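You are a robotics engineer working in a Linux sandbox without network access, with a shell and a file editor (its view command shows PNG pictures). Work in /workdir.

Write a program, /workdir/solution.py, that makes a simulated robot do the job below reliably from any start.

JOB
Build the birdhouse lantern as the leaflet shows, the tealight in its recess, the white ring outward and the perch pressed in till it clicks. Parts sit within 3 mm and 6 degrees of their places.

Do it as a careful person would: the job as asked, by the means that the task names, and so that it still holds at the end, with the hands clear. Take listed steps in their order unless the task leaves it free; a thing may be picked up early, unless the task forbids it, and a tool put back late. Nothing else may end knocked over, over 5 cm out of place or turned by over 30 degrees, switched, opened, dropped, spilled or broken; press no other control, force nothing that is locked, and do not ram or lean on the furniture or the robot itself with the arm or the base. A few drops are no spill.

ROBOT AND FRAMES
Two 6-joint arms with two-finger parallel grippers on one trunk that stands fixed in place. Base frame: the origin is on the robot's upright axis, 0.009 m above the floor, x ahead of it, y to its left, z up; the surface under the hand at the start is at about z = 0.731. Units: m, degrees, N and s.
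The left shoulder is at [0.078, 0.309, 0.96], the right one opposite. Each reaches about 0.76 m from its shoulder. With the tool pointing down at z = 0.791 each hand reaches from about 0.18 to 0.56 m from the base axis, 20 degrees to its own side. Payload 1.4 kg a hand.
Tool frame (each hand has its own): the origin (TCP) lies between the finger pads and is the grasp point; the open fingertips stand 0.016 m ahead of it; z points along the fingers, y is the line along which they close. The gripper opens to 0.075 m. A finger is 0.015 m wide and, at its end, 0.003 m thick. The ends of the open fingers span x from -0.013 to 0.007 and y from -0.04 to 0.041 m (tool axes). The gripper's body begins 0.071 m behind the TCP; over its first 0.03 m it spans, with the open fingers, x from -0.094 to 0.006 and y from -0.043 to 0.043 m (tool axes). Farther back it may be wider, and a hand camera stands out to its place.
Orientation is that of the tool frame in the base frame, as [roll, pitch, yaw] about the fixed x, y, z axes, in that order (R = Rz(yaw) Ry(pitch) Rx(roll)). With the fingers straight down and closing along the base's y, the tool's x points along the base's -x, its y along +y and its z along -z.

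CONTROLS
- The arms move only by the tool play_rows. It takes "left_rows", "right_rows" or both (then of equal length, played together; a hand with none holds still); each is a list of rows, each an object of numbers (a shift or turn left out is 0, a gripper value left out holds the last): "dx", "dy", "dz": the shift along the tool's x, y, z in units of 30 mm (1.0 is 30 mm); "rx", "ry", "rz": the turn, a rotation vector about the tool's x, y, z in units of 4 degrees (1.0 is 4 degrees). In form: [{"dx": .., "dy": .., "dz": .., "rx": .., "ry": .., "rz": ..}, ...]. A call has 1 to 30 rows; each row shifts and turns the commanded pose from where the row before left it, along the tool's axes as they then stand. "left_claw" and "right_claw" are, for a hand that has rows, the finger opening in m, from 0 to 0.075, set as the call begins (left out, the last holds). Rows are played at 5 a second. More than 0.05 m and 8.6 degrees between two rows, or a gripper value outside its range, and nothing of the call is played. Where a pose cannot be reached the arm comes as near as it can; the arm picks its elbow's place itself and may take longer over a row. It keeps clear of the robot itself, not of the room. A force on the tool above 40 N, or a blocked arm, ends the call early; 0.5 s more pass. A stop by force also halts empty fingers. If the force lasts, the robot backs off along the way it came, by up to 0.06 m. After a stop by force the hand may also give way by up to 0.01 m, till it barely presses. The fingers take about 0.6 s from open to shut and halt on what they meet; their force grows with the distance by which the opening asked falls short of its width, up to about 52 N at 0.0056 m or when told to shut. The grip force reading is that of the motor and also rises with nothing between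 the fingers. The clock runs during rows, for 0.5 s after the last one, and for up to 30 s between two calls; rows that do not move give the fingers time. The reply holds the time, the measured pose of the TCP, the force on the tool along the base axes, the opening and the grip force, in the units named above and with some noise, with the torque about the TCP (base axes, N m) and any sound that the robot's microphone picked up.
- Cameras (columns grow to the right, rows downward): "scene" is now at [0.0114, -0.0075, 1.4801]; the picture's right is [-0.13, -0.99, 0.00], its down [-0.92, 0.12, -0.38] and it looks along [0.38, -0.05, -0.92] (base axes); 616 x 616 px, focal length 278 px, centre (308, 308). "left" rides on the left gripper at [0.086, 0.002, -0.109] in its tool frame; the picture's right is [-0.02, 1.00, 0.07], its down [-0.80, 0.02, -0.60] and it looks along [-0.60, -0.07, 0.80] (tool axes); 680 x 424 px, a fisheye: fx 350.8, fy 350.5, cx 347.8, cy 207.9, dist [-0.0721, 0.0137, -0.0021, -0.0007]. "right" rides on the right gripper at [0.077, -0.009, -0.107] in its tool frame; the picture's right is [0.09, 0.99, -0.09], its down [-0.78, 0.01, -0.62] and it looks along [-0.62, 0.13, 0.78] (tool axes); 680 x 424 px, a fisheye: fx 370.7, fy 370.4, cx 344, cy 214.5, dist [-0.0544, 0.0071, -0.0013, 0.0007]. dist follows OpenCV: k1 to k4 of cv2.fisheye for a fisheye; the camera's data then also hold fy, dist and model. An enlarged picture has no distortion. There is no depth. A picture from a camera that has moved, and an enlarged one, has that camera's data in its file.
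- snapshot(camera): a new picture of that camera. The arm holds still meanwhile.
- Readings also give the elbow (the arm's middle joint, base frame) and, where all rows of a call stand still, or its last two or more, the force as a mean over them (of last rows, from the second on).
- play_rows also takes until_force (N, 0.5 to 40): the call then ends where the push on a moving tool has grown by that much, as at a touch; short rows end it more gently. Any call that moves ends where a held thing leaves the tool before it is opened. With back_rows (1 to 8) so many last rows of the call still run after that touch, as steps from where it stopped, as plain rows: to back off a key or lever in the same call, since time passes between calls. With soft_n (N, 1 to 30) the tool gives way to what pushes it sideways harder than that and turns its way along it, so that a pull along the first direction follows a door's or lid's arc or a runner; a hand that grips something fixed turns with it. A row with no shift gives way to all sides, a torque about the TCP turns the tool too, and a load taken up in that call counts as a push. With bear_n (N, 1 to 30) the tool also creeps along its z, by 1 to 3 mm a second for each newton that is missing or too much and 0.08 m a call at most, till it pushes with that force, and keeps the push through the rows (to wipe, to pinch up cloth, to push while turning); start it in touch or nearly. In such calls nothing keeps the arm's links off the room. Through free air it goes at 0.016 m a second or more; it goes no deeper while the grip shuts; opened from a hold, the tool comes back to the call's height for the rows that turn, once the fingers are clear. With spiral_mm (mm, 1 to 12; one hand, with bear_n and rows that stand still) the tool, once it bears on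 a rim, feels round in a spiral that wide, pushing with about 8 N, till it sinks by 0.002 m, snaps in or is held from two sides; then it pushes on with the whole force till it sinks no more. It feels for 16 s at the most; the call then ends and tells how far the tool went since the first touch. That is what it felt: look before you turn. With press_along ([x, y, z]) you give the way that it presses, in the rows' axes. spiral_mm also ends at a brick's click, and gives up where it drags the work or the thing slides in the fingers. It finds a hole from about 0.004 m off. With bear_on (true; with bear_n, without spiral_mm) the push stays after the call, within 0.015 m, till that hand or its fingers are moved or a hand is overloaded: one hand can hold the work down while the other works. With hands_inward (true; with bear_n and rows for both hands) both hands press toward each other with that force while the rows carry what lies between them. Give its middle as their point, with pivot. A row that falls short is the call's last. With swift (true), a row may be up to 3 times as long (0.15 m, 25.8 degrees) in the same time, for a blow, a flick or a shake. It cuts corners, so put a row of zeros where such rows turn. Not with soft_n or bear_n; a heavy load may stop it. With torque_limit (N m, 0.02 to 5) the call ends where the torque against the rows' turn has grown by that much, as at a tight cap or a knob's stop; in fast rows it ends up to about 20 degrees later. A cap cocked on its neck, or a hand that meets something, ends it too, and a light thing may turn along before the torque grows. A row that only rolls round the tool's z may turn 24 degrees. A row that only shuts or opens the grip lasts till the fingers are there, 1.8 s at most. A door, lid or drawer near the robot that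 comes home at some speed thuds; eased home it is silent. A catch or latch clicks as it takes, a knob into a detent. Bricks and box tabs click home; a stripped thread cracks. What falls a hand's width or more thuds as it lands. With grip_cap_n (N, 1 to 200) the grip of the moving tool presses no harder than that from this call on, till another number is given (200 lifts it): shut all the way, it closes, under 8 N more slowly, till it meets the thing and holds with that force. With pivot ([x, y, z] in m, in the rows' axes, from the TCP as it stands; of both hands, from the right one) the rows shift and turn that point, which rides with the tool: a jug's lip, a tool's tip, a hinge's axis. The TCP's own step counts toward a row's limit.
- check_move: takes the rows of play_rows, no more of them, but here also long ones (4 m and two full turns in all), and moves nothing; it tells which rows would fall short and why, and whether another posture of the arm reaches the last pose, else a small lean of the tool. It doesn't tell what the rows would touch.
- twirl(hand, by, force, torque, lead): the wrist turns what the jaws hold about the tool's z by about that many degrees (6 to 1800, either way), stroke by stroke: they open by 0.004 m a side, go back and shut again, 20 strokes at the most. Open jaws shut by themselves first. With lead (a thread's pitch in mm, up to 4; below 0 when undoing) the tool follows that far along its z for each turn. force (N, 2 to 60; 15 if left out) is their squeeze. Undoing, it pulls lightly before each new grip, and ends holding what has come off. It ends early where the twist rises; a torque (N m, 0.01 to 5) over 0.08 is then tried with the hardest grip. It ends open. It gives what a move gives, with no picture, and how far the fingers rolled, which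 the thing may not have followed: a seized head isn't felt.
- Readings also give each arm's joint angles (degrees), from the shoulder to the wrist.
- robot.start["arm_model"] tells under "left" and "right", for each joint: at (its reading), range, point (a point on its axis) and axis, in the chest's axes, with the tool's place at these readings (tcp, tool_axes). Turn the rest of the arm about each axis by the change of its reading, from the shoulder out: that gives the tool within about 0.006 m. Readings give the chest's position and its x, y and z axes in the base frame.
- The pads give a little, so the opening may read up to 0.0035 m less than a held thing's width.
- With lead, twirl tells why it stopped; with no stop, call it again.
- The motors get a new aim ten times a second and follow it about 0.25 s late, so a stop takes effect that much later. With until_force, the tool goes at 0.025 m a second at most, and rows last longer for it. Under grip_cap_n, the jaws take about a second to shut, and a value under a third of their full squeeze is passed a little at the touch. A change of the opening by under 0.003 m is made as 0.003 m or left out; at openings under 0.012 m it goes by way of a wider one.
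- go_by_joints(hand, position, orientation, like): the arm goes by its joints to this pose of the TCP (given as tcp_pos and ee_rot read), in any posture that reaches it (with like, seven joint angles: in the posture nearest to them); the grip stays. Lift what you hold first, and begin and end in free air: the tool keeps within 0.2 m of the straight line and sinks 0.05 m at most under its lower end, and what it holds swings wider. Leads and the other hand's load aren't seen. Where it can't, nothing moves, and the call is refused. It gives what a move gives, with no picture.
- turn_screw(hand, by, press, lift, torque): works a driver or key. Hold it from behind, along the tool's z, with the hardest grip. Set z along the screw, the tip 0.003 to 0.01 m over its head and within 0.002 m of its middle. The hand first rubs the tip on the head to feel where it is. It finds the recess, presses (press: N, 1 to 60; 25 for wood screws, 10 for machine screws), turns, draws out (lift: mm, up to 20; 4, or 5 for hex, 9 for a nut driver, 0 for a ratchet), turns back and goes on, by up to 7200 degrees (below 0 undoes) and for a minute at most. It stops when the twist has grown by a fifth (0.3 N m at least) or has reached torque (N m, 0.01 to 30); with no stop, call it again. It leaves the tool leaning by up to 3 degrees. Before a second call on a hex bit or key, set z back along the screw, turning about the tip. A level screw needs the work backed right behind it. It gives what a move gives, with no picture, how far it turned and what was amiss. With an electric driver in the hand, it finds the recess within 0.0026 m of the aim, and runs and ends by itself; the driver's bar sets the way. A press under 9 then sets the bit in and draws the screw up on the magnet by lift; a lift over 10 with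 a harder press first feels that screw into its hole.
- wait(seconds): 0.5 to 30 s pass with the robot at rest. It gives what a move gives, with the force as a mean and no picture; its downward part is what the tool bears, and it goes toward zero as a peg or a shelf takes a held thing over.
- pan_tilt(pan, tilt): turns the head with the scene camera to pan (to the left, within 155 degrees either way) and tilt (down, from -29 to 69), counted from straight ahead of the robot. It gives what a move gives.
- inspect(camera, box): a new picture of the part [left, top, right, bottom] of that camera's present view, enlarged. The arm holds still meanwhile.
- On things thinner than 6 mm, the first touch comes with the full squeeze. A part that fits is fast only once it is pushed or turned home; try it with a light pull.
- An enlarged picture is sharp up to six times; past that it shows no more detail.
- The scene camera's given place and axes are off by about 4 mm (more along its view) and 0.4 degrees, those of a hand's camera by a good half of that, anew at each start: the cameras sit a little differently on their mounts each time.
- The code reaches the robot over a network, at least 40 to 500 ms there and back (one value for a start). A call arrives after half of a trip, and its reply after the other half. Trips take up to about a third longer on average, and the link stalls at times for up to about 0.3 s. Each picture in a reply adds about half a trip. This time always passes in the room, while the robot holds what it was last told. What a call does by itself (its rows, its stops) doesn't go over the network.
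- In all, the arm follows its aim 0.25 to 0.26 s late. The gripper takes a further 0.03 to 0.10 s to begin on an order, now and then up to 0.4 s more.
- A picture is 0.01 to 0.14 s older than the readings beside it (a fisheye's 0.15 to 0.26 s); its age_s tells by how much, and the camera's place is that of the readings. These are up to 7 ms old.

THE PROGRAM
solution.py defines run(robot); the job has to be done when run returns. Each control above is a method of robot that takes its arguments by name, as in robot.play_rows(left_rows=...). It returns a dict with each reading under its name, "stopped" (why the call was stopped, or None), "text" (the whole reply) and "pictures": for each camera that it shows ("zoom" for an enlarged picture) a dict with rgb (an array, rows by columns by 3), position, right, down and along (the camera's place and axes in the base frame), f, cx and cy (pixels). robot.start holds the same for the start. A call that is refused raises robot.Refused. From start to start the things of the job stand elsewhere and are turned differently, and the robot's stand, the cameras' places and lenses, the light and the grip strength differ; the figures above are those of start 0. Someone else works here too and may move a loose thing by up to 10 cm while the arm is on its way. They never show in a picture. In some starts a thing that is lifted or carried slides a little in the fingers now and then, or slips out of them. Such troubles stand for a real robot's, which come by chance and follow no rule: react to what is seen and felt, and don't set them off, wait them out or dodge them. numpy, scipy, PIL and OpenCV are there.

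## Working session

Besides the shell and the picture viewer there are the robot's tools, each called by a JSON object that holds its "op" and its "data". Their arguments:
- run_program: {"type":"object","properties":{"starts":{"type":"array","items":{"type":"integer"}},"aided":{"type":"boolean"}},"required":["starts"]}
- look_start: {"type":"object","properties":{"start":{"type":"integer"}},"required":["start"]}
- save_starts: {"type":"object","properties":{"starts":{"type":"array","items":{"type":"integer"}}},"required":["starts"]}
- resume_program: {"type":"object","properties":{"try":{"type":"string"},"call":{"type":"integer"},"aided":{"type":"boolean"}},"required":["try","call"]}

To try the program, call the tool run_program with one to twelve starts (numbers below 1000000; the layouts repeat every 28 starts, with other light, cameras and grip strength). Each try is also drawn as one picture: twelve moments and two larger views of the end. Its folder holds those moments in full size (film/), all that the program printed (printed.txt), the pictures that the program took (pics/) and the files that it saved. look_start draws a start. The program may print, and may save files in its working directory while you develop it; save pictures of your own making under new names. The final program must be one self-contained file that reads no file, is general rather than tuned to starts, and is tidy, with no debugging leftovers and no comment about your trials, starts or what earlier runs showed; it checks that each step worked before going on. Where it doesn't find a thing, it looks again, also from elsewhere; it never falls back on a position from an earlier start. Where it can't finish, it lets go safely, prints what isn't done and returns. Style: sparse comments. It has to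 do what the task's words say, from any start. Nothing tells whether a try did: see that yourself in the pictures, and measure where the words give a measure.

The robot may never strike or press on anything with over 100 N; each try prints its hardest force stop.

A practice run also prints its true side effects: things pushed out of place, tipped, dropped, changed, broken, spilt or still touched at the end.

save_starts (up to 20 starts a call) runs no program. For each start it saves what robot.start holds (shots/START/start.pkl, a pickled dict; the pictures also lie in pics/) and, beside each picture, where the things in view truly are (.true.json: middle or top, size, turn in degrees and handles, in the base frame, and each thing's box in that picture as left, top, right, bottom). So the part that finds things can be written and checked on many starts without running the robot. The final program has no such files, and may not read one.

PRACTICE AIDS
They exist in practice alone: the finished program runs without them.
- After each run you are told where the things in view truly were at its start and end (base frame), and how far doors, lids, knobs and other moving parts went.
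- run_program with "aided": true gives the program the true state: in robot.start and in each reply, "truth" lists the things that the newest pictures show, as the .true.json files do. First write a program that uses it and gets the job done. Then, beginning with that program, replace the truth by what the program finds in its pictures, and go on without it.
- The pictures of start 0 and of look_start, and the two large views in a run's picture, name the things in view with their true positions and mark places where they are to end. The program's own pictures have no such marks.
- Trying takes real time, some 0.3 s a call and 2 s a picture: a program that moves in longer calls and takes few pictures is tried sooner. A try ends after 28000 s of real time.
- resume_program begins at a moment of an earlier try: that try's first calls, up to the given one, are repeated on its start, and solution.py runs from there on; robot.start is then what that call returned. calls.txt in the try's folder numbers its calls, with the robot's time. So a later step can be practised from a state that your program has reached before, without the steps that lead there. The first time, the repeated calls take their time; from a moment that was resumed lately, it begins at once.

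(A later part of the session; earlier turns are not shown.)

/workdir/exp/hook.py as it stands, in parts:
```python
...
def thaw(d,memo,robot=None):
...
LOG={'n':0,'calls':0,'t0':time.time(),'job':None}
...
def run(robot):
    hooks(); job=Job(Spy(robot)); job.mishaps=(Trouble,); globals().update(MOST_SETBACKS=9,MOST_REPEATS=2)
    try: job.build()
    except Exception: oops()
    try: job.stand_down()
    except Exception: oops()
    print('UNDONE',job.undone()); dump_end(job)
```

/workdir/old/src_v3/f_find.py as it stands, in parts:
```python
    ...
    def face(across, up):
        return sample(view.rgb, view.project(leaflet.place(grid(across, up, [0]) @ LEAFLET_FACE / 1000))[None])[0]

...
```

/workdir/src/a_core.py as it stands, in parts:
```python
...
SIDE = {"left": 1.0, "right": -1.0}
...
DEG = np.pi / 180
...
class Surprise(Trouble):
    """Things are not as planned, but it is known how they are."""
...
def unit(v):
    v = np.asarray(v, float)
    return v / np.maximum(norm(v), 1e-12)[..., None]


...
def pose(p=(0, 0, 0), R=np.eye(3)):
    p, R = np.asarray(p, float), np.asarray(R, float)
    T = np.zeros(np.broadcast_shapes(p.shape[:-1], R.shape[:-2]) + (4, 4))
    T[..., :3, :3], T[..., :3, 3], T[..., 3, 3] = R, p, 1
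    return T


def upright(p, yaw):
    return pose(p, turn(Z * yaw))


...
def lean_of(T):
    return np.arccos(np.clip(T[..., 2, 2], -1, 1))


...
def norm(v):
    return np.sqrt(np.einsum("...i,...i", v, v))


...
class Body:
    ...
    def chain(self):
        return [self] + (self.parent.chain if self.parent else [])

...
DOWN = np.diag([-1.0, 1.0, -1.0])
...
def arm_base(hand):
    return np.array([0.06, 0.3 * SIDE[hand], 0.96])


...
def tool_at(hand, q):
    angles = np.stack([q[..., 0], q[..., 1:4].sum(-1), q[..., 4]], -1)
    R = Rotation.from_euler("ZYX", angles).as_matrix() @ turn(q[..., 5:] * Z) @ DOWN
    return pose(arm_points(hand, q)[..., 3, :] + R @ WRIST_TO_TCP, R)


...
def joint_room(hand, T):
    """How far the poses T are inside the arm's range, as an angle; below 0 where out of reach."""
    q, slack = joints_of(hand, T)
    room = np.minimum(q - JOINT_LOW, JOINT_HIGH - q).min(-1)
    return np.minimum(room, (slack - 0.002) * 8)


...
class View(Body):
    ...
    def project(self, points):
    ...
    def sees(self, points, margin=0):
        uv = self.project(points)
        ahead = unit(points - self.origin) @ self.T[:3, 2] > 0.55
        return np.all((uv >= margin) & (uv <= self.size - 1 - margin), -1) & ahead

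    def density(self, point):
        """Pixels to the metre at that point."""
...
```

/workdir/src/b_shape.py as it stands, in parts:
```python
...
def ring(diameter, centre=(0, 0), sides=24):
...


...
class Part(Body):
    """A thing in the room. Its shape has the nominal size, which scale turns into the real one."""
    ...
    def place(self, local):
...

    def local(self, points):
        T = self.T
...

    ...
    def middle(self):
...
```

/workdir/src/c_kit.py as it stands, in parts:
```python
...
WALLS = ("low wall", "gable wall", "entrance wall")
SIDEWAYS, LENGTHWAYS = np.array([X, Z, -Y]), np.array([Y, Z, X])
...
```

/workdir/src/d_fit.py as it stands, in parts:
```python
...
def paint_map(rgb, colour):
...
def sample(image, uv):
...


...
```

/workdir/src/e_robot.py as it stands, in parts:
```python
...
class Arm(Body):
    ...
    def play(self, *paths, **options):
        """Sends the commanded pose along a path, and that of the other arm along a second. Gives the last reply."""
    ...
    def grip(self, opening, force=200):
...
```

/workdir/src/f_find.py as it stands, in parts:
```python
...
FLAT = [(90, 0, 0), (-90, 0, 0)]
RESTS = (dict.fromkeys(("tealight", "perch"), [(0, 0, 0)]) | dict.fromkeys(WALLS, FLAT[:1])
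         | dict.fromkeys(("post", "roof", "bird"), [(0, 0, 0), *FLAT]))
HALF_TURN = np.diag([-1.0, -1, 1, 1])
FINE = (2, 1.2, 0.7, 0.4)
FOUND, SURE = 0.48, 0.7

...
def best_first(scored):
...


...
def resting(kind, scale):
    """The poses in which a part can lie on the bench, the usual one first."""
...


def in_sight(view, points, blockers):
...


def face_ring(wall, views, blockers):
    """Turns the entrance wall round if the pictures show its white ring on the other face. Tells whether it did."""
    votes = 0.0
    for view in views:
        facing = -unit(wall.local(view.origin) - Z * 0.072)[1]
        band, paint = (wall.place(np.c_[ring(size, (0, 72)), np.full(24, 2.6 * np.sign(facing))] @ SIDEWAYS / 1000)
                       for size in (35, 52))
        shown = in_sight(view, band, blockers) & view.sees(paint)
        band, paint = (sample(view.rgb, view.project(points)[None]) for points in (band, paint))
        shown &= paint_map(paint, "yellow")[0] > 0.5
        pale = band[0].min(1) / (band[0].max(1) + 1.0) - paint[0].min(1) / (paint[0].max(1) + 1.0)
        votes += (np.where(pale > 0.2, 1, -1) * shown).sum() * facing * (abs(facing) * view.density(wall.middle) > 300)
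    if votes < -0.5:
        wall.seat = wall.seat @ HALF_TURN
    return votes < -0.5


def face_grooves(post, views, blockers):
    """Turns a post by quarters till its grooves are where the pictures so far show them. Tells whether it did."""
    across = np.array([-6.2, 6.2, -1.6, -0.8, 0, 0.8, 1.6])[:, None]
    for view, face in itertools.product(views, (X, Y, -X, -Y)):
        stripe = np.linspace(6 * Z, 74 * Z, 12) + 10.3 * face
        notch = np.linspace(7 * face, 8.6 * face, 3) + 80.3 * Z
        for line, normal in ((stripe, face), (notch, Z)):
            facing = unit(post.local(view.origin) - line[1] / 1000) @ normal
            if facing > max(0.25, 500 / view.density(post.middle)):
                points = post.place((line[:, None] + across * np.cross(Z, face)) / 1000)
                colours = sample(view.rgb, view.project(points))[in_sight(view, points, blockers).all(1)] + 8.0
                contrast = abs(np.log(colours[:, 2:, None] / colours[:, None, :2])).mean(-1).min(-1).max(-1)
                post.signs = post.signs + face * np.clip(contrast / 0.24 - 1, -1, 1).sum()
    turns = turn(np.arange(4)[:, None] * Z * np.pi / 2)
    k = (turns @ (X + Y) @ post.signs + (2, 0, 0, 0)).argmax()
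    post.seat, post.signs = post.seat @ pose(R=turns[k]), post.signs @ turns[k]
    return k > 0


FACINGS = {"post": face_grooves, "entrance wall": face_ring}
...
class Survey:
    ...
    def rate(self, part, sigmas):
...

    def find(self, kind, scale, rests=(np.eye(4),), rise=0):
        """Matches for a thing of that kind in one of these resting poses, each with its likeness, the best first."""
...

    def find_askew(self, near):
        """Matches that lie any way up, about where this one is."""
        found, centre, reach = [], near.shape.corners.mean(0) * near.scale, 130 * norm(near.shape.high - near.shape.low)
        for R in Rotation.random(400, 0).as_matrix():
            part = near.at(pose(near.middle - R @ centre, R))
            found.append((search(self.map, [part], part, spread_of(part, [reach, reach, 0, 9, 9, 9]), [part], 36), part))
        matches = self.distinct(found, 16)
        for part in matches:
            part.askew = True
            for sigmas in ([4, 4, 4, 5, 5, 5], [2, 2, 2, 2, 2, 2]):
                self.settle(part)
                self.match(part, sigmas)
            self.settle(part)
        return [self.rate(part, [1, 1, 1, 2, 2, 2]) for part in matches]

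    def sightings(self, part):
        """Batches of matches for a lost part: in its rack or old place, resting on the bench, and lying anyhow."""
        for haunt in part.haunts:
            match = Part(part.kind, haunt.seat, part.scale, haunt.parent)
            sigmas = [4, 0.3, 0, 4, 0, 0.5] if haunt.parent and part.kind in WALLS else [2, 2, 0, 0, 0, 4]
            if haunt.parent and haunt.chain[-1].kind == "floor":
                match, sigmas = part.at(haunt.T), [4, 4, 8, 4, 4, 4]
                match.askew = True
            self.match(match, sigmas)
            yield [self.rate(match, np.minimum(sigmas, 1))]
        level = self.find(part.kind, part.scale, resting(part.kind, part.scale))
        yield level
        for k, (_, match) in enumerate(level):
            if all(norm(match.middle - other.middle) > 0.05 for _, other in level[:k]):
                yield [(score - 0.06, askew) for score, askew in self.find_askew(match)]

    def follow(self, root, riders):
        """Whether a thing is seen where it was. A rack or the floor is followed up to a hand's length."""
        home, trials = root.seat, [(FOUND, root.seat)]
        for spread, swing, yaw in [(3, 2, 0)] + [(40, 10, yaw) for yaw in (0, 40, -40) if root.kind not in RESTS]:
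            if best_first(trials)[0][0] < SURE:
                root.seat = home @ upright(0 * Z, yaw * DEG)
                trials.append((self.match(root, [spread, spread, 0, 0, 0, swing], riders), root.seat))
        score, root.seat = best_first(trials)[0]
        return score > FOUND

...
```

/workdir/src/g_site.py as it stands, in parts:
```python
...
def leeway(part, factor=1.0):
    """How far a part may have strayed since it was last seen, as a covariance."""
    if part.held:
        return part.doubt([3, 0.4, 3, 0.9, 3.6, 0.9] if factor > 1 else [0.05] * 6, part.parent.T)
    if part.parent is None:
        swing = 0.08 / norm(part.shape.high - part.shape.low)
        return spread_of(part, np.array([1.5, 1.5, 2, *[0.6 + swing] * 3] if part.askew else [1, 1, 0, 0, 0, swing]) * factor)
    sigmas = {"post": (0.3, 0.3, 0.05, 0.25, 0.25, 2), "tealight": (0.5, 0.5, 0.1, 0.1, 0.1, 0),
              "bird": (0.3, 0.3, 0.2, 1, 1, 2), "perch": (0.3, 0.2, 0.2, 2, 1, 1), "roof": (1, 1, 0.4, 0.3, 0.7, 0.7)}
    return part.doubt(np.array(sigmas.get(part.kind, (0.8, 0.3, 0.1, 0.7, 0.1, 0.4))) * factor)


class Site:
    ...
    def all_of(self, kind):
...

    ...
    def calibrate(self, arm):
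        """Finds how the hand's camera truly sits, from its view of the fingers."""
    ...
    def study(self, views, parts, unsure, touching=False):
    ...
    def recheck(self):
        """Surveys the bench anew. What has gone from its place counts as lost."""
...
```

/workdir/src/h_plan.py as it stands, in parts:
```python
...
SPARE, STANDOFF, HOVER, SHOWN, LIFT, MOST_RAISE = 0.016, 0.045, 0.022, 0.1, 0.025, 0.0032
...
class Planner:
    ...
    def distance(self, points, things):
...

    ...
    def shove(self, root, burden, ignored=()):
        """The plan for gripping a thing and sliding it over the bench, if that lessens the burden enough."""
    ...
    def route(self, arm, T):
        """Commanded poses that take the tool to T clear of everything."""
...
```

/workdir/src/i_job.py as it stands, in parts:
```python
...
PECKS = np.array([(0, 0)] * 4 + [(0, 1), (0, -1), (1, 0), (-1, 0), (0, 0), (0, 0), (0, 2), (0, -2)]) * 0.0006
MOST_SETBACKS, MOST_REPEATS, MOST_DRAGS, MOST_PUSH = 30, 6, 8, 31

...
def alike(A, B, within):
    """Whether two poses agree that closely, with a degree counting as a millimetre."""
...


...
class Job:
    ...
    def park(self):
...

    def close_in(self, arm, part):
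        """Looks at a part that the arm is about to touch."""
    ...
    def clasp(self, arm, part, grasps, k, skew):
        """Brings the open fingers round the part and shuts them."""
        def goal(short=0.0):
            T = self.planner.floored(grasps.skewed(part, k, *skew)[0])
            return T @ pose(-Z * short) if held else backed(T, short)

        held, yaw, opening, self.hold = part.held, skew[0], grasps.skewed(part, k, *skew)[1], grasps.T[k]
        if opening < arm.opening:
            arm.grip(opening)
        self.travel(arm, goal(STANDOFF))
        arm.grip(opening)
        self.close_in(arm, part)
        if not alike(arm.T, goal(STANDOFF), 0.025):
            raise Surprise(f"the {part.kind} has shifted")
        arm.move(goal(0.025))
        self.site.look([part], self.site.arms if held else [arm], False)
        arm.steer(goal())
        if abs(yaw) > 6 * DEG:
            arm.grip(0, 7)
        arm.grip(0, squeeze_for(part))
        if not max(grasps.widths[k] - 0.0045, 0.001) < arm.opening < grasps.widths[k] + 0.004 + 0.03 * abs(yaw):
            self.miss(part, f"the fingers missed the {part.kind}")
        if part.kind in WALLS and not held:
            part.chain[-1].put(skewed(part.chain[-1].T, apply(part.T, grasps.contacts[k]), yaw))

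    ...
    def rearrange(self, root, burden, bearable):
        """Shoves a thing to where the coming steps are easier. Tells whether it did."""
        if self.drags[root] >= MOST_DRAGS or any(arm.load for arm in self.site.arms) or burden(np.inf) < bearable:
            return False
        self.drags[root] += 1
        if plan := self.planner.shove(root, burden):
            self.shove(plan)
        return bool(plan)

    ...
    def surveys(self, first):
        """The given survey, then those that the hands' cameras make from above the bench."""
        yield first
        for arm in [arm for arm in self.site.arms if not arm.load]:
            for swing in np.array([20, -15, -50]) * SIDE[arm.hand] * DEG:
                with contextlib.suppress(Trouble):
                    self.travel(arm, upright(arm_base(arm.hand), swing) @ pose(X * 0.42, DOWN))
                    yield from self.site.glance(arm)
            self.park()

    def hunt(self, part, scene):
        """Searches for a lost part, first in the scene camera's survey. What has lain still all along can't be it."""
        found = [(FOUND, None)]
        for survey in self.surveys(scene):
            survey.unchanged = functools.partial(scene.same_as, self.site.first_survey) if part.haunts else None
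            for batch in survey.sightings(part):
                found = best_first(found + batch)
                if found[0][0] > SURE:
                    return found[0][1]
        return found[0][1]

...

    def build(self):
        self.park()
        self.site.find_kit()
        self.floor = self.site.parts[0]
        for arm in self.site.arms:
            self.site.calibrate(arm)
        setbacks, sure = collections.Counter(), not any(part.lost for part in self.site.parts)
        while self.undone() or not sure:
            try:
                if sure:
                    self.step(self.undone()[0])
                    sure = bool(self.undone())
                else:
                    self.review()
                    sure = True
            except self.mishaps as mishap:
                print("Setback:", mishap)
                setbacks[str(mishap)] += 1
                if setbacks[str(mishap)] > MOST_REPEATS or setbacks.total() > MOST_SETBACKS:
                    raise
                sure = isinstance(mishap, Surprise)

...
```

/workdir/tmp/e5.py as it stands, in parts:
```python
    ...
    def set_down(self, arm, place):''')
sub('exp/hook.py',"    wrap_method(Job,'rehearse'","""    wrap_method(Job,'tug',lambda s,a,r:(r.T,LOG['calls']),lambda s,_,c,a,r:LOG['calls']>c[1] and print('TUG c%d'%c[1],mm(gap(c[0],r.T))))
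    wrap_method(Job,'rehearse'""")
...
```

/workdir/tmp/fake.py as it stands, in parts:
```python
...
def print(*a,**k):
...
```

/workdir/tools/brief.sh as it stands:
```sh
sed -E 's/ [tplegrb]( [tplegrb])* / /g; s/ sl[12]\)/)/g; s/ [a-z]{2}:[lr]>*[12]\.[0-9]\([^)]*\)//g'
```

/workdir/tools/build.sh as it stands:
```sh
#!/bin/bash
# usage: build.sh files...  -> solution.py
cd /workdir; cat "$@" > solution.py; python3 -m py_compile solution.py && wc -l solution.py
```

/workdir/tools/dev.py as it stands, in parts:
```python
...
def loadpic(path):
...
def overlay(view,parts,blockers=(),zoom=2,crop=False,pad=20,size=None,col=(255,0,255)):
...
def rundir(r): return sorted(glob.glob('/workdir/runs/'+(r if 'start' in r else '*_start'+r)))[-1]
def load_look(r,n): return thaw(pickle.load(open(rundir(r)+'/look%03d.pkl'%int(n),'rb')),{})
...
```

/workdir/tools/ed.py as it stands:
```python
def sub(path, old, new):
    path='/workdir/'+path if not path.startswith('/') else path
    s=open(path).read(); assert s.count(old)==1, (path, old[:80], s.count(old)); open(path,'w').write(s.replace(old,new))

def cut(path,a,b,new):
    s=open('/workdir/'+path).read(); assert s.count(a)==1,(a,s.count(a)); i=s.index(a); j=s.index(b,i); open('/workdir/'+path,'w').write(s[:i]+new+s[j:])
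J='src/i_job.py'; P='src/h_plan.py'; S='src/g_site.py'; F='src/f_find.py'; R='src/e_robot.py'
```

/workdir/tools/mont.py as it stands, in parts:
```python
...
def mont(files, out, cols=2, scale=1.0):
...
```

```bash
cd /workdir && cat > tmp/ringv.py <<'E'
exec(open('/workdir/tools/dev.py').read())
def votes(wall,views,blockers):
    out=[]
    for view in views:
        facing = -unit(wall.local(view.origin) - Z * 0.072)[1]
        band, paint = (wall.place(np.c_[ring(size, (0, 72)), np.full(24, 2.6 * np.sign(facing))] @ SIDEWAYS / 1000) for size in (35, 52))
        shown = in_sight(view, band, blockers) & view.sees(paint)
        band, paint = (sample(view.rgb, view.project(points)[None]) for points in (band, paint))
        shown &= paint_map(paint, "yellow")[0] > 0.5
        pale = band[0].min(1) / (band[0].max(1) + 1.0) - paint[0].min(1) / (paint[0].max(1) + 1.0)
        out.append((view.chain[-1].hand[0] if view.parent else 's', round(facing,2), int(shown.sum()), int(((pale>0.2)&shown).sum()), int(abs(facing)*view.density(wall.middle))))
    return out
run=sys.argv[1]; ims=[]
for n in sys.argv[2:]:
    job,(views,parts,unsure,*more)=load_look(run,n); s=job.site
    F=FACINGS.pop('entrance wall'); s.study(views,parts,unsure,*more); FACINGS['entrance wall']=F
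    (w,)=s.all_of('entrance wall'); print(n,votes(w,views,[*s.things,*s.arms]))
    ims+=[overlay(v,[w],[*s.things,*s.arms],crop=True,size=330) for v in views]
cv2.imwrite('tmp/x.png',mont(ims,4))
E
grep -n "L6[0-3] \|L79 \|L80 " runs/041_start18/log.txt | cut -c1-200; python3 tmp/ringv.py 041_start18 62 63 80; sed -n 1,12p tools/mont.py
```

```text
114: L60 c367 l roo82
118: L61 c392 sr walR91 gab84 ent93 low88 r[1.0 -2.1 -1.1 | -0.4 -0.0 0.2] walR[-1.3 -0.3 -0.0 | 0.0 -0.0 -0.1] gab[-0.5 0.1 -0.3 | 0.0 0.3 -0.2]
119: L62 c394 r gab71
149: L79 c501 lr ent*98
151: L80 c507 r ent*93 ent*[0.4 0.3 -1.3 | -0.0 1.1 0.0]
62 [('r', np.float64(-0.11), 11, 0, 219)]
63 [('s', np.float64(-0.11), 0, 0, 179), ('l', np.float64(0.18), 20, 17, 571)]
80 [('r', np.float64(0.01), 2, 2, 54)]
import sys, cv2, numpy as np
def mont(files, out, cols=2, scale=1.0):
    ims=[cv2.imread(f) if isinstance(f,str) else f for f in files]
    ims=[cv2.resize(i,None,fx=scale,fy=scale,interpolation=cv2.INTER_AREA if scale<1 else cv2.INTER_CUBIC) for i in ims]
    h=max(i.shape[0] for i in ims); w=max(i.shape[1] for i in ims)
    rows=(len(ims)+cols-1)//cols
    M=np.zeros((rows*h,cols*w,3),np.uint8)
    for k,i in enumerate(ims):
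        M[(k//cols)*h:(k//cols)*h+i.shape[0],(k%cols)*w:(k%cols)*w+i.shape[1]]=i
    cv2.imwrite(out,M)
if __name__=="__main__":
    mont(sys.argv[4:],sys.argv[1],int(sys.argv[2]),float(sys.argv[3]))Traceback (most recent call last):
  File "/workdir/tmp/ringv.py", line 19, in <module>
    cv2.imwrite('tmp/x.png',mont(ims,4))
                            ~~~~^^^^^^^
  File "/workdir/tools/mont.py", line 10, in mont
    cv2.imwrite(out,M)
    ~~~~~~~~~~~^^^^^^^
cv2.error: OpenCV(4.12.0) :-1: error: (-5:Bad argument) in function 'imwrite'
> Overload resolution failed:
>  - Expected 'filename' to be a str or path-like object
>  - Expected 'filename' to be a str or path-like object
```

```bash
cd /workdir && sed -i "s#^cv2.imwrite.*#mont(ims,'tmp/x.png',4)#" tmp/ringv.py && sed -n '120,126p;150,158p' runs/041_start18/log.txt | cut -c1-180; python3 tmp/ringv.py 041_start18 61 63 64 81 82
```

```text
  grip c398 3.6 mm 57.0 N
shoved (-76 46 -45)
PLAN c415 t1430 cpu570 low wall 6.4 left [[-14.0, 0.0, 74.0], [14.0, 0.0, 74.0]] pitch 60 50 skew 0/0 slide 0.01 [51.  0.] 
Setback: the entrance wall faces another way
PLAN c422 t1478 cpu594 low wall 6.4 left [[-14.0, 0.0, 74.0], [14.0, 0.0, 74.0]] pitch 60 50 skew 0/0 slide 0.01 [51.  0.] 
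  view dropped left
 L64 c426 sl walR80 gab67 low51 low[1.3 -1.8 -0.1 | -10.2 0.1 2.0]
  grip c504 3.4 mm 56.6 N
 L80 c507 r ent*93 ent*[0.4 0.3 -1.3 | -0.0 1.1 0.0]
Setback: the entrance wall faces another way
PLAN c512 t1660 cpu608 entrance wall 4.5 right [[2.0, -0.0, 104.0], [-32.0, 0.0, 93.0]] pitch 61 50 skew 0/0 slide 0 [ 0. 43.] 
 L82 c518 lr ent*94 l[1.3 1.2 -0.9 | 0.4 -0.1 0.3] r[-1.3 0.6 0.7 | 0.1 -0.4 0.6] ent*[2.8 -0.1 -2.7 | 0.1 1.0 -0.1]
 L83 c521 lr ent*96
  grip c523 3.4 mm 56.8 N
 L84 c526 l ent*82 ent*[0.4 0.9 1.2 | -0.3 0.7 0.0]
 L85 c531 slr flo86 low80 low89 pos98 pos93 pos97 pos96 tea64 ent*91 l[6.4 5.2 -0.4 | 0.3 -0.6 1.0] r[3.1 1.8 2.9 | 0.4 -0.9 0.1] flo[0.6 -0.2 -1.4 | 0.0 -0.0 -0.0] ent*[0.7 0.6 -1
61 [('s', np.float64(-0.6), 24, 0, 1041), ('r', np.float64(-0.12), 11, 0, 249)]
63 [('s', np.float64(-0.11), 0, 0, 179), ('l', np.float64(0.18), 20, 17, 571)]
64 [('s', np.float64(0.12), 0, 0, 199), ('l', np.float64(-0.21), 11, 3, 657)]
81 [('s', np.float64(0.18), 0, 0, 385), ('l', np.float64(-0.73), 15, 15, 1192), ('r', np.float64(0.01), 3, 3, 50)]
82 [('l', np.float64(-0.08), 19, 0, 238), ('r', np.float64(-0.01), 2, 2, 52)]
```

View /workdir/tmp/x.png

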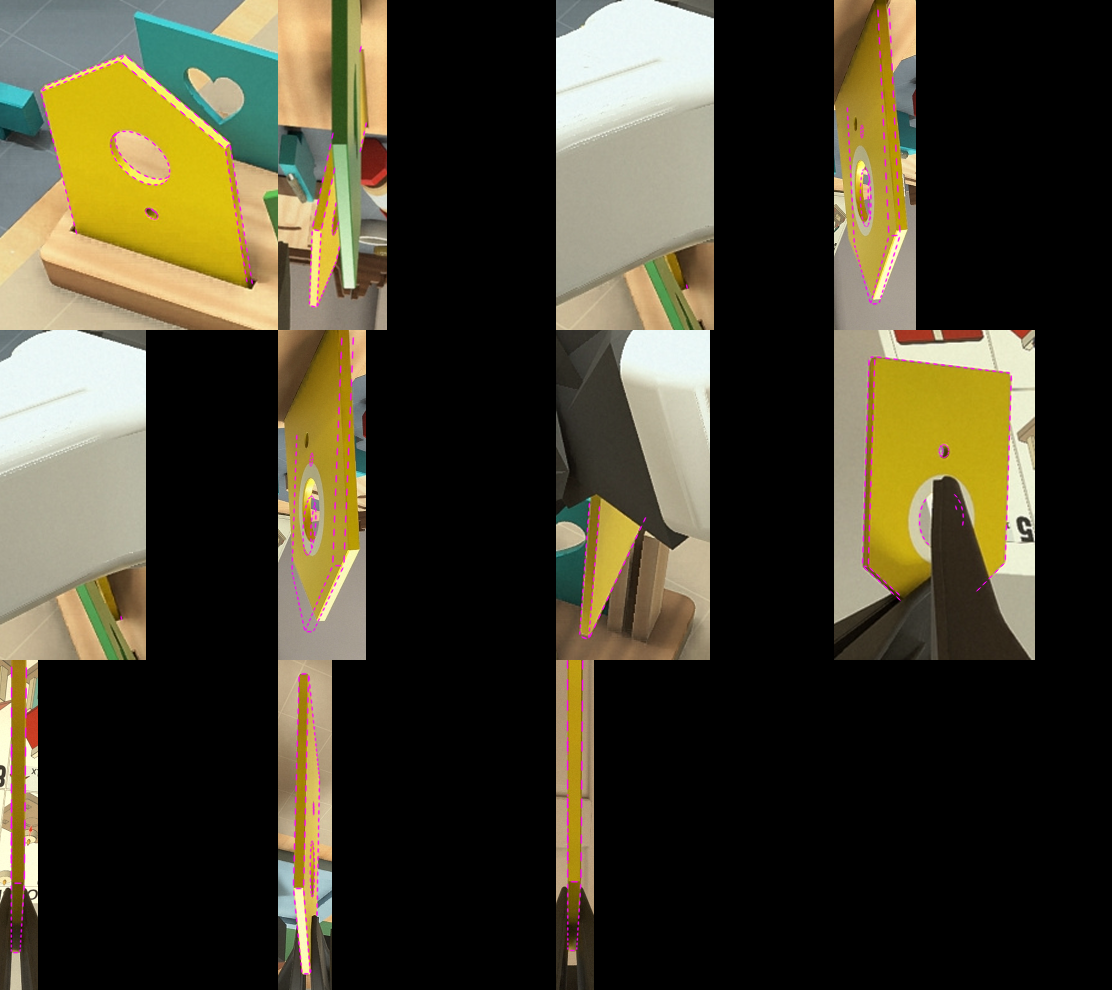

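```bash
cd /workdir && cat > tmp/e1.py <<'E'
exec(open('/workdir/tools/ed.py').read())
sub(F,'''if the pictures show its white ring on the other face. Tells whether it did."""
    votes = 0.0
''','''if the pictures so far show its white ring on the other face. Tells whether it did."""
''')
cut(F,'        votes += (np.where(pale','\n\ndef face_grooves','''        weight = facing * abs(facing) * (abs(facing) * view.density(wall.middle) > 300)
        wall.signs = wall.signs - Y * weight * np.where(pale > 0.2, 1, -1)[shown].sum()
    if wrong := wall.signs[1] > 0.15:
        wall.seat, wall.signs = wall.seat @ HALF_TURN, -wall.signs
    return wrong
''')
cut(F,'RESTS = (','HALF_TURN =','''RESTS = {"tealight": [(0, 0, 0), (90, 0, 0), (137, 0, 0)], "roof": [(0, 0, 0), *FLAT, (0, 135, 0), (0, -135, 0)],
         "post": [*FLAT, (180, 0, 0)], "bird": [(0, 0, 0), *FLAT], "perch": [(0, 0, 0)]} | dict.fromkeys(WALLS, FLAT[:1])
''')
sub(F,'FOUND, SURE = 0.48, 0.7','FOUND, LIKELY, SURE = 0.48, 0.6, 0.7')
cut(F,'        level = self.find(part.kind, part.scale, resting','    def follow','''        level, fallen = self.find(part.kind, part.scale, resting(part.kind, part.scale)), part.middle[2] < self.level
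        for k, (score, match) in enumerate(level):
            if all(norm(match.middle - other.middle) > 0.05 for _, other in level[:k]):
                doubtful = (fallen or score < LIKELY) and self.gap_around(match) < 0.015
                yield [(score, match)] + (self.find_askew(match) if doubtful else [])

''')
sub(F,'''    def find_askew(self, near):
        """Matches that lie any way up, about where this one is."""''','''    def gap_around(self, part):
        return min(blocker.distance(part.place(part.shape.points)).min() for blocker in self.blockers)

    def find_askew(self, near):
        """Matches that lean on something, about where this one is."""''')
sub(F,'''        return [self.rate(part, [1, 1, 1, 2, 2, 2]) for part in matches]''','''        return [(self.rate(part, [1, 1, 1, 2, 2, 2])[0] - 0.06, part) for part in matches if self.gap_around(part) < 0.005]''')
sub(J,'if found[0][0] > SURE:','if found[0][0] > LIKELY:')
sub(J,'''        self.close_in(arm, part)
        if not alike(arm.T, goal(STANDOFF), 0.025):
            raise Surprise(f"the {part.kind} has shifted")
''','''        planned = goal()
        self.close_in(arm, part)
        in_reach = alike(arm.T, goal(STANDOFF), 0.025) and min(joint_room(arm.hand, goal(d)) for d in (0, 0.025)) > DEG
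        if not in_reach or skew[1] and not alike(planned, goal(), 0.006):
            raise Surprise(f"the {part.kind} has shifted")
''')
sub(J,'''        self.drags[root] += 1
        if plan := self.planner.shove(root, burden):
            self.shove(plan)''','''        if plan := self.planner.shove(root, burden):
            self.drags[root] += 1
            self.shove(plan)''')
sub(J,'30, 6, 8, 31','30, 6, 10, 31')
sub(J,'''            for swing in np.array([20, -15, -50]) * SIDE[arm.hand] * DEG:''','''            for swing in (20, -15, -50):''')
sub(J,'''upright(arm_base(arm.hand), swing) @ pose(X * 0.42, DOWN))''','''tool_at(arm.hand, np.array([swing * SIDE[arm.hand], 22, -8, -14, 0, 0]) * DEG))''')
sub(S,'"roof": (1, 1, 0.4, 0.3, 0.7, 0.7)','"roof": (0.6, 1, 0.4, 0.3, 0.5, 0.7)')
E
python3 tmp/e1.py; python3 - <<'E'
exec(open('/workdir/tools/dev.py').read())
T=tool_at('left',np.array([0,22,-8,-14,0,0])*DEG); print(T, joint_room('left',T)/DEG)
for k in RESTS:
    for R in resting(k,1.0):
        p=Part(k,R); pts=p.place(p.shape.points); low=pts[pts[:,2]<0.0012]; print(k, lean_of(R)/DEG, len(low), np.ptp(low,axis=0)[:2]*1000)
E
```

```text
[[-1.      0.      0.      0.3871]
 [ 0.      1.      0.      0.3   ]
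 [-0.      0.     -1.      0.9634]
 [ 0.      0.      0.      1.    ]] 12.00000000000002
tealight 0.0 16 [38. 38.]
tealight 89.99999999999999 6 [ 4.9176 18.6   ]
tealight 137.00000000000003 2 [4.9176 0.4735]
roof 0.0 32 [151.6 123.6]
roof 89.99999999999999 45 [151.6  74.2]
roof 89.99999999999999 45 [151.6  74.2]
roof 135.0 33 [ 96.4494 124.7   ]
roof 135.0 33 [ 96.4494 125.8   ]
post 89.99999999999999 24 [20. 80.]
post 89.99999999999999 31 [20. 80.]
post 180.0 8 [20. 20.]
bird 0.0 1 [0. 0.]
bird 89.99999999999999 26 [50.9 37. ]
bird 89.99999999999999 26 [50.9 37. ]
perch 0.0 11 [36.1   8.15]
low wall 89.99999999999999 1 [0. 0.]
gable wall 89.99999999999999 1 [0. 0.]
entrance wall 89.99999999999999 1 [0. 0.]
```

```bash
cd /workdir && sed -i 's/"post": \[\*FLAT, (180, 0, 0)\]/"post": [*FLAT, (0, 0, 0), (180, 0, 0)]/' src/f_find.py && grep -n -A3 "^RESTS" src/f_find.py && diff <(cat old/src_v6/*.py) <(cat src/*.py) | grep -c '^>' && cat > tmp/hunt.py <<'E'
"hunt.py run: replays the first scene hunt of a run from its pictures"
exec(open('/workdir/tools/dev.py').read())
d=rundir(sys.argv[1]); call=int(sys.argv[2])
job=thaw(pickle.load(open(d+'/job%03d.pkl'%call,'rb')),{})[0]; s=job.site
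pics=[p for p in sorted(glob.glob(d+'/pics/*.png')) if int(os.path.basename(p).split('_')[0])>call]
k=next(i for i,p in enumerate(pics) if p.endswith('scene.png')); it=iter(pics[k:k+7])
class R:
    def snapshot(s,**k): return {'pictures':{'scene':loadpic(next(it))}}
    def inspect(s,**k): return {'pictures':{'zoom':loadpic(next(it))}}
s.robot=R()
for a in s.arms: a.seat=tool_at(a.hand, np.array([82 * SIDE[a.hand], -20, 18, -20, 0, 0]) * DEG)
scene=s.recheck()
for part in [p for p in s.parts if p.lost]:
    scene.unchanged=functools.partial(scene.same_as,s.first_survey); t=time.time()
    for b in scene.sightings(part):
        print(part.kind,'%.0fs'%(time.time()-t),*['%.0f%s %s l%.0f;'%(q*100,'A'*m.askew,(m.middle*1000).round(),lean_of(m.T)/DEG) for q,m in b[:1]+best_first(b[1:])[:2]])
E
ls runs/041_start25/job* ; ls runs/041_start25/pics | head -30 | tr '\n' ' '; grep -H HUNT runs/0[34]*/log.txt | cut -c1-150
```

```text
10:RESTS = {"tealight": [(0, 0, 0), (90, 0, 0), (137, 0, 0)], "roof": [(0, 0, 0), *FLAT, (0, 135, 0), (0, -135, 0)],
11-         "post": [*FLAT, (0, 0, 0), (180, 0, 0)], "bird": [(0, 0, 0), *FLAT], "perch": [(0, 0, 0)]} | dict.fromkeys(WALLS, FLAT[:1])
12-HALF_TURN = np.diag([-1.0, -1, 1, 1])
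13-FINE = (2, 1.2, 0.7, 0.4)
27
runs/041_start25/job017.pkl
runs/041_start25/job023.pkl
runs/041_start25/job052.pkl
runs/041_start25/job061.pkl
runs/041_start25/job070.pkl
000_left.json 000_left.png 000_right.json 000_right.png 000_scene.json 000_scene.png 004_scene.json 004_scene.png 005_zoom.json 005_zoom.png 006_zoom.json 006_zoom.png 007_zoom.json 007_zoom.png 008_zoom.json 008_zoom.png 009_zoom.json 009_zoom.png 010_zoom.json 010_zoom.png 013_zoom.json 013_zoom.png 015_zoom.json 015_zoom.png 017_zoom.json 017_zoom.png 020_zoom.json 020_zoom.png 027_zoom.json 027_zoom.png runs/040_start11/log.txt:HUNT c39 tealight / 11 75 None [718.  65. 753.] lean 0  1s
runs/040_start11/log.txt:HUNT c59 tealight / 11 8 76 None [721.  65. 751.] lean 0  1s
runs/040_start11/log.txt:HUNT c80 tealight / 9 7 7 76 None [724.  63. 751.] lean 0  1s
runs/040_start11/log.txt:HUNT c766 perch / 3 3 97 None [439. -92. 726.] lean 0  2s
runs/040_start11/log.txt:HUNT c936 bird / 8 53 47 -6 / 0 25 18 23 / 0 28 27 / 0 34 15 25 / 0 32 32 36 / 0 30 26 27 / 0 33 32 31 34 / 11 61 69 / 14 61 
runs/040_start15/log.txt:HUNT c381 gable wall / 87 wall rack [715. 107. 814.] lean 6  0s
runs/040_start15/log.txt:HUNT c525 roof / 49 87 None [536. 204. 783.] lean 0  5s
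runs/041_start20/log.txt:HUNT c526 gable wall / 82 wall rack [ 539. -357.  801.] lean 6  0s
runs/041_start23/log.txt:HUNT c462 roof / 10 90 None [592. 256. 777.] lean 0  7s
runs/041_start25/log.txt:HUNT c52 tealight / 9 64 65 37 28 40 27 / 0 26 34 39 / 0 25 42 40 47 43 33 / 0 32 36 38 36 / 0 30 31 40 43 44 / 0 37 41 28 / 
runs/041_start3/log.txt:HUNT c420 gable wall / 87 wall rack [527.  49. 806.] lean 6  0s
```

```bash
cd /workdir && python3 tmp/hunt.py 041_start25 23; ls runs/040_start11/job* runs/040_start15/job5* | tr '\n' ' ' | sed 's#runs/040_start##g'; python3 tmp/hunt.py 040_start11 $(ls runs/040_start11/job* | sed 's/.*job//;s/.pkl//' | awk '$1<930' | tail -1)
```

```text
tealight 0s 9 [ 521. -413.  759.] l0;
tealight 18s 64 [ 561. -474.  759.] l0;
tealight 28s 27 [598. 203. 760.] l90; 25A [573. 210. 774.] l97; 25A [575. 210. 773.] l97;
11/job017.pkl 11/job029.pkl 11/job039.pkl 11/job049.pkl 11/job059.pkl 11/job070.pkl 11/job080.pkl 11/job091.pkl 11/job101.pkl 11/job137.pkl 11/job267.pkl 11/job323.pkl 11/job363.pkl 11/job507.pkl 11/job550.pkl 11/job593.pkl 11/job637.pkl 11/job681.pkl 11/job702.pkl 11/job714.pkl 11/job756.pkl 11/job766.pkl 11/job791.pkl 11/job804.pkl 11/job862.pkl 11/job903.pkl 11/job913.pkl 11/job936.pkl 11/job945.pkl 11/job954.pkl 15/job511.pkl 15/job516.pkl 15/job525.pkl 15/job566.pkl bird 0s 8 [ 602. -274.  743.] l0;
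bird 2s 53 [ 675. -169.  726.] l90;
bird 2s 0 [ 244. -667.  743.] l0;
```

```bash
cd /workdir && cat > tmp/e2.py <<'E'
exec(open('/workdir/tools/ed.py').read())
sub(J,'''    def build(self):
        self.park()''','''    def prepare(self):
        self.park()''')
sub(J,'''            self.site.calibrate(arm)
        setbacks''','''            self.site.calibrate(arm)

    def build(self):
        setbacks''')
sub(J,'''        job.build()''','''        job.prepare()
        job.build()''')
sub('exp/hook.py','try: job.build()','try: job.prepare(); job.build()')
E
python3 tmp/e2.py; cat > exp/drops.py <<'E'

# practice of recoveries: lets go of a part half way along a carry
DROPS={11:['low wall','bird'],17:['post','roof'],25:['entrance wall','bird'],26:['tealight','gable wall'],4:['post','low wall'],5:['tealight','perch','bird']}
def which(robot):
    key=lambda s:np.r_[s['left_tcp_pos'][:2],s['right_tcp_pos'][:2],s['head pan, tilt'][0]/100]
    return int(np.argmin([norm(key(robot.start)-key(pickle.load(open(f'/workdir/shots/{n}/start.pkl','rb')))) for n in range(28)]))
def inject(todo):
    def travel(s,arm,T,old=Job.travel):
        if arm.load and arm.load.kind in todo:
            todo.remove(arm.load.kind); path=s.planner.route(arm,T); arm.play(path[:len(path)//2+1])
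            print('DROP c%d'%LOG['calls'],arm.load.kind,(arm.load.middle*1000).round())
            load,arm.load=arm.load,None; arm.grip(arm.opening+0.008); arm.grip(0); arm.load=load; arm.play([arm.aim])
        old(s,arm,T)
    Job.travel=travel
def run(robot,old=run):
    inject(list(DROPS.get(which(robot),[]))); old(robot)
E
tools/build.sh src/*.py exp/hook.py exp/drops.py; python3 - <<'E'
import pickle,numpy as np
key=lambda s:np.r_[s['left_tcp_pos'][:2],s['right_tcp_pos'][:2],s['head pan, tilt'][0]/100]
K=np.array([key(pickle.load(open(f'/workdir/shots/{n}/start.pkl','rb'))) for n in range(28)])
D=np.linalg.norm(K[:,None]-K,axis=2)+np.eye(28); print(D.min(1).round(4))
E
python3 tmp/fake.py 17 | tools/brief.sh
```

```text
2695 solution.py
[0.0475 0.0537 0.06   0.1343 0.0935 0.0644 0.0475 0.0929 0.105  0.1771
 0.1232 0.1673 0.0288 0.0288 0.0436 0.1848 0.1185 0.1305 0.0329 0.0644
 0.0329 0.1042 0.1232 0.0867 0.0414 0.0414 0.0867 0.0617]
17 te:l3.7(50,50 sl3) pe:r_4.1(0,0) bi:r4.8(10,10 sk5/0) 63s
```

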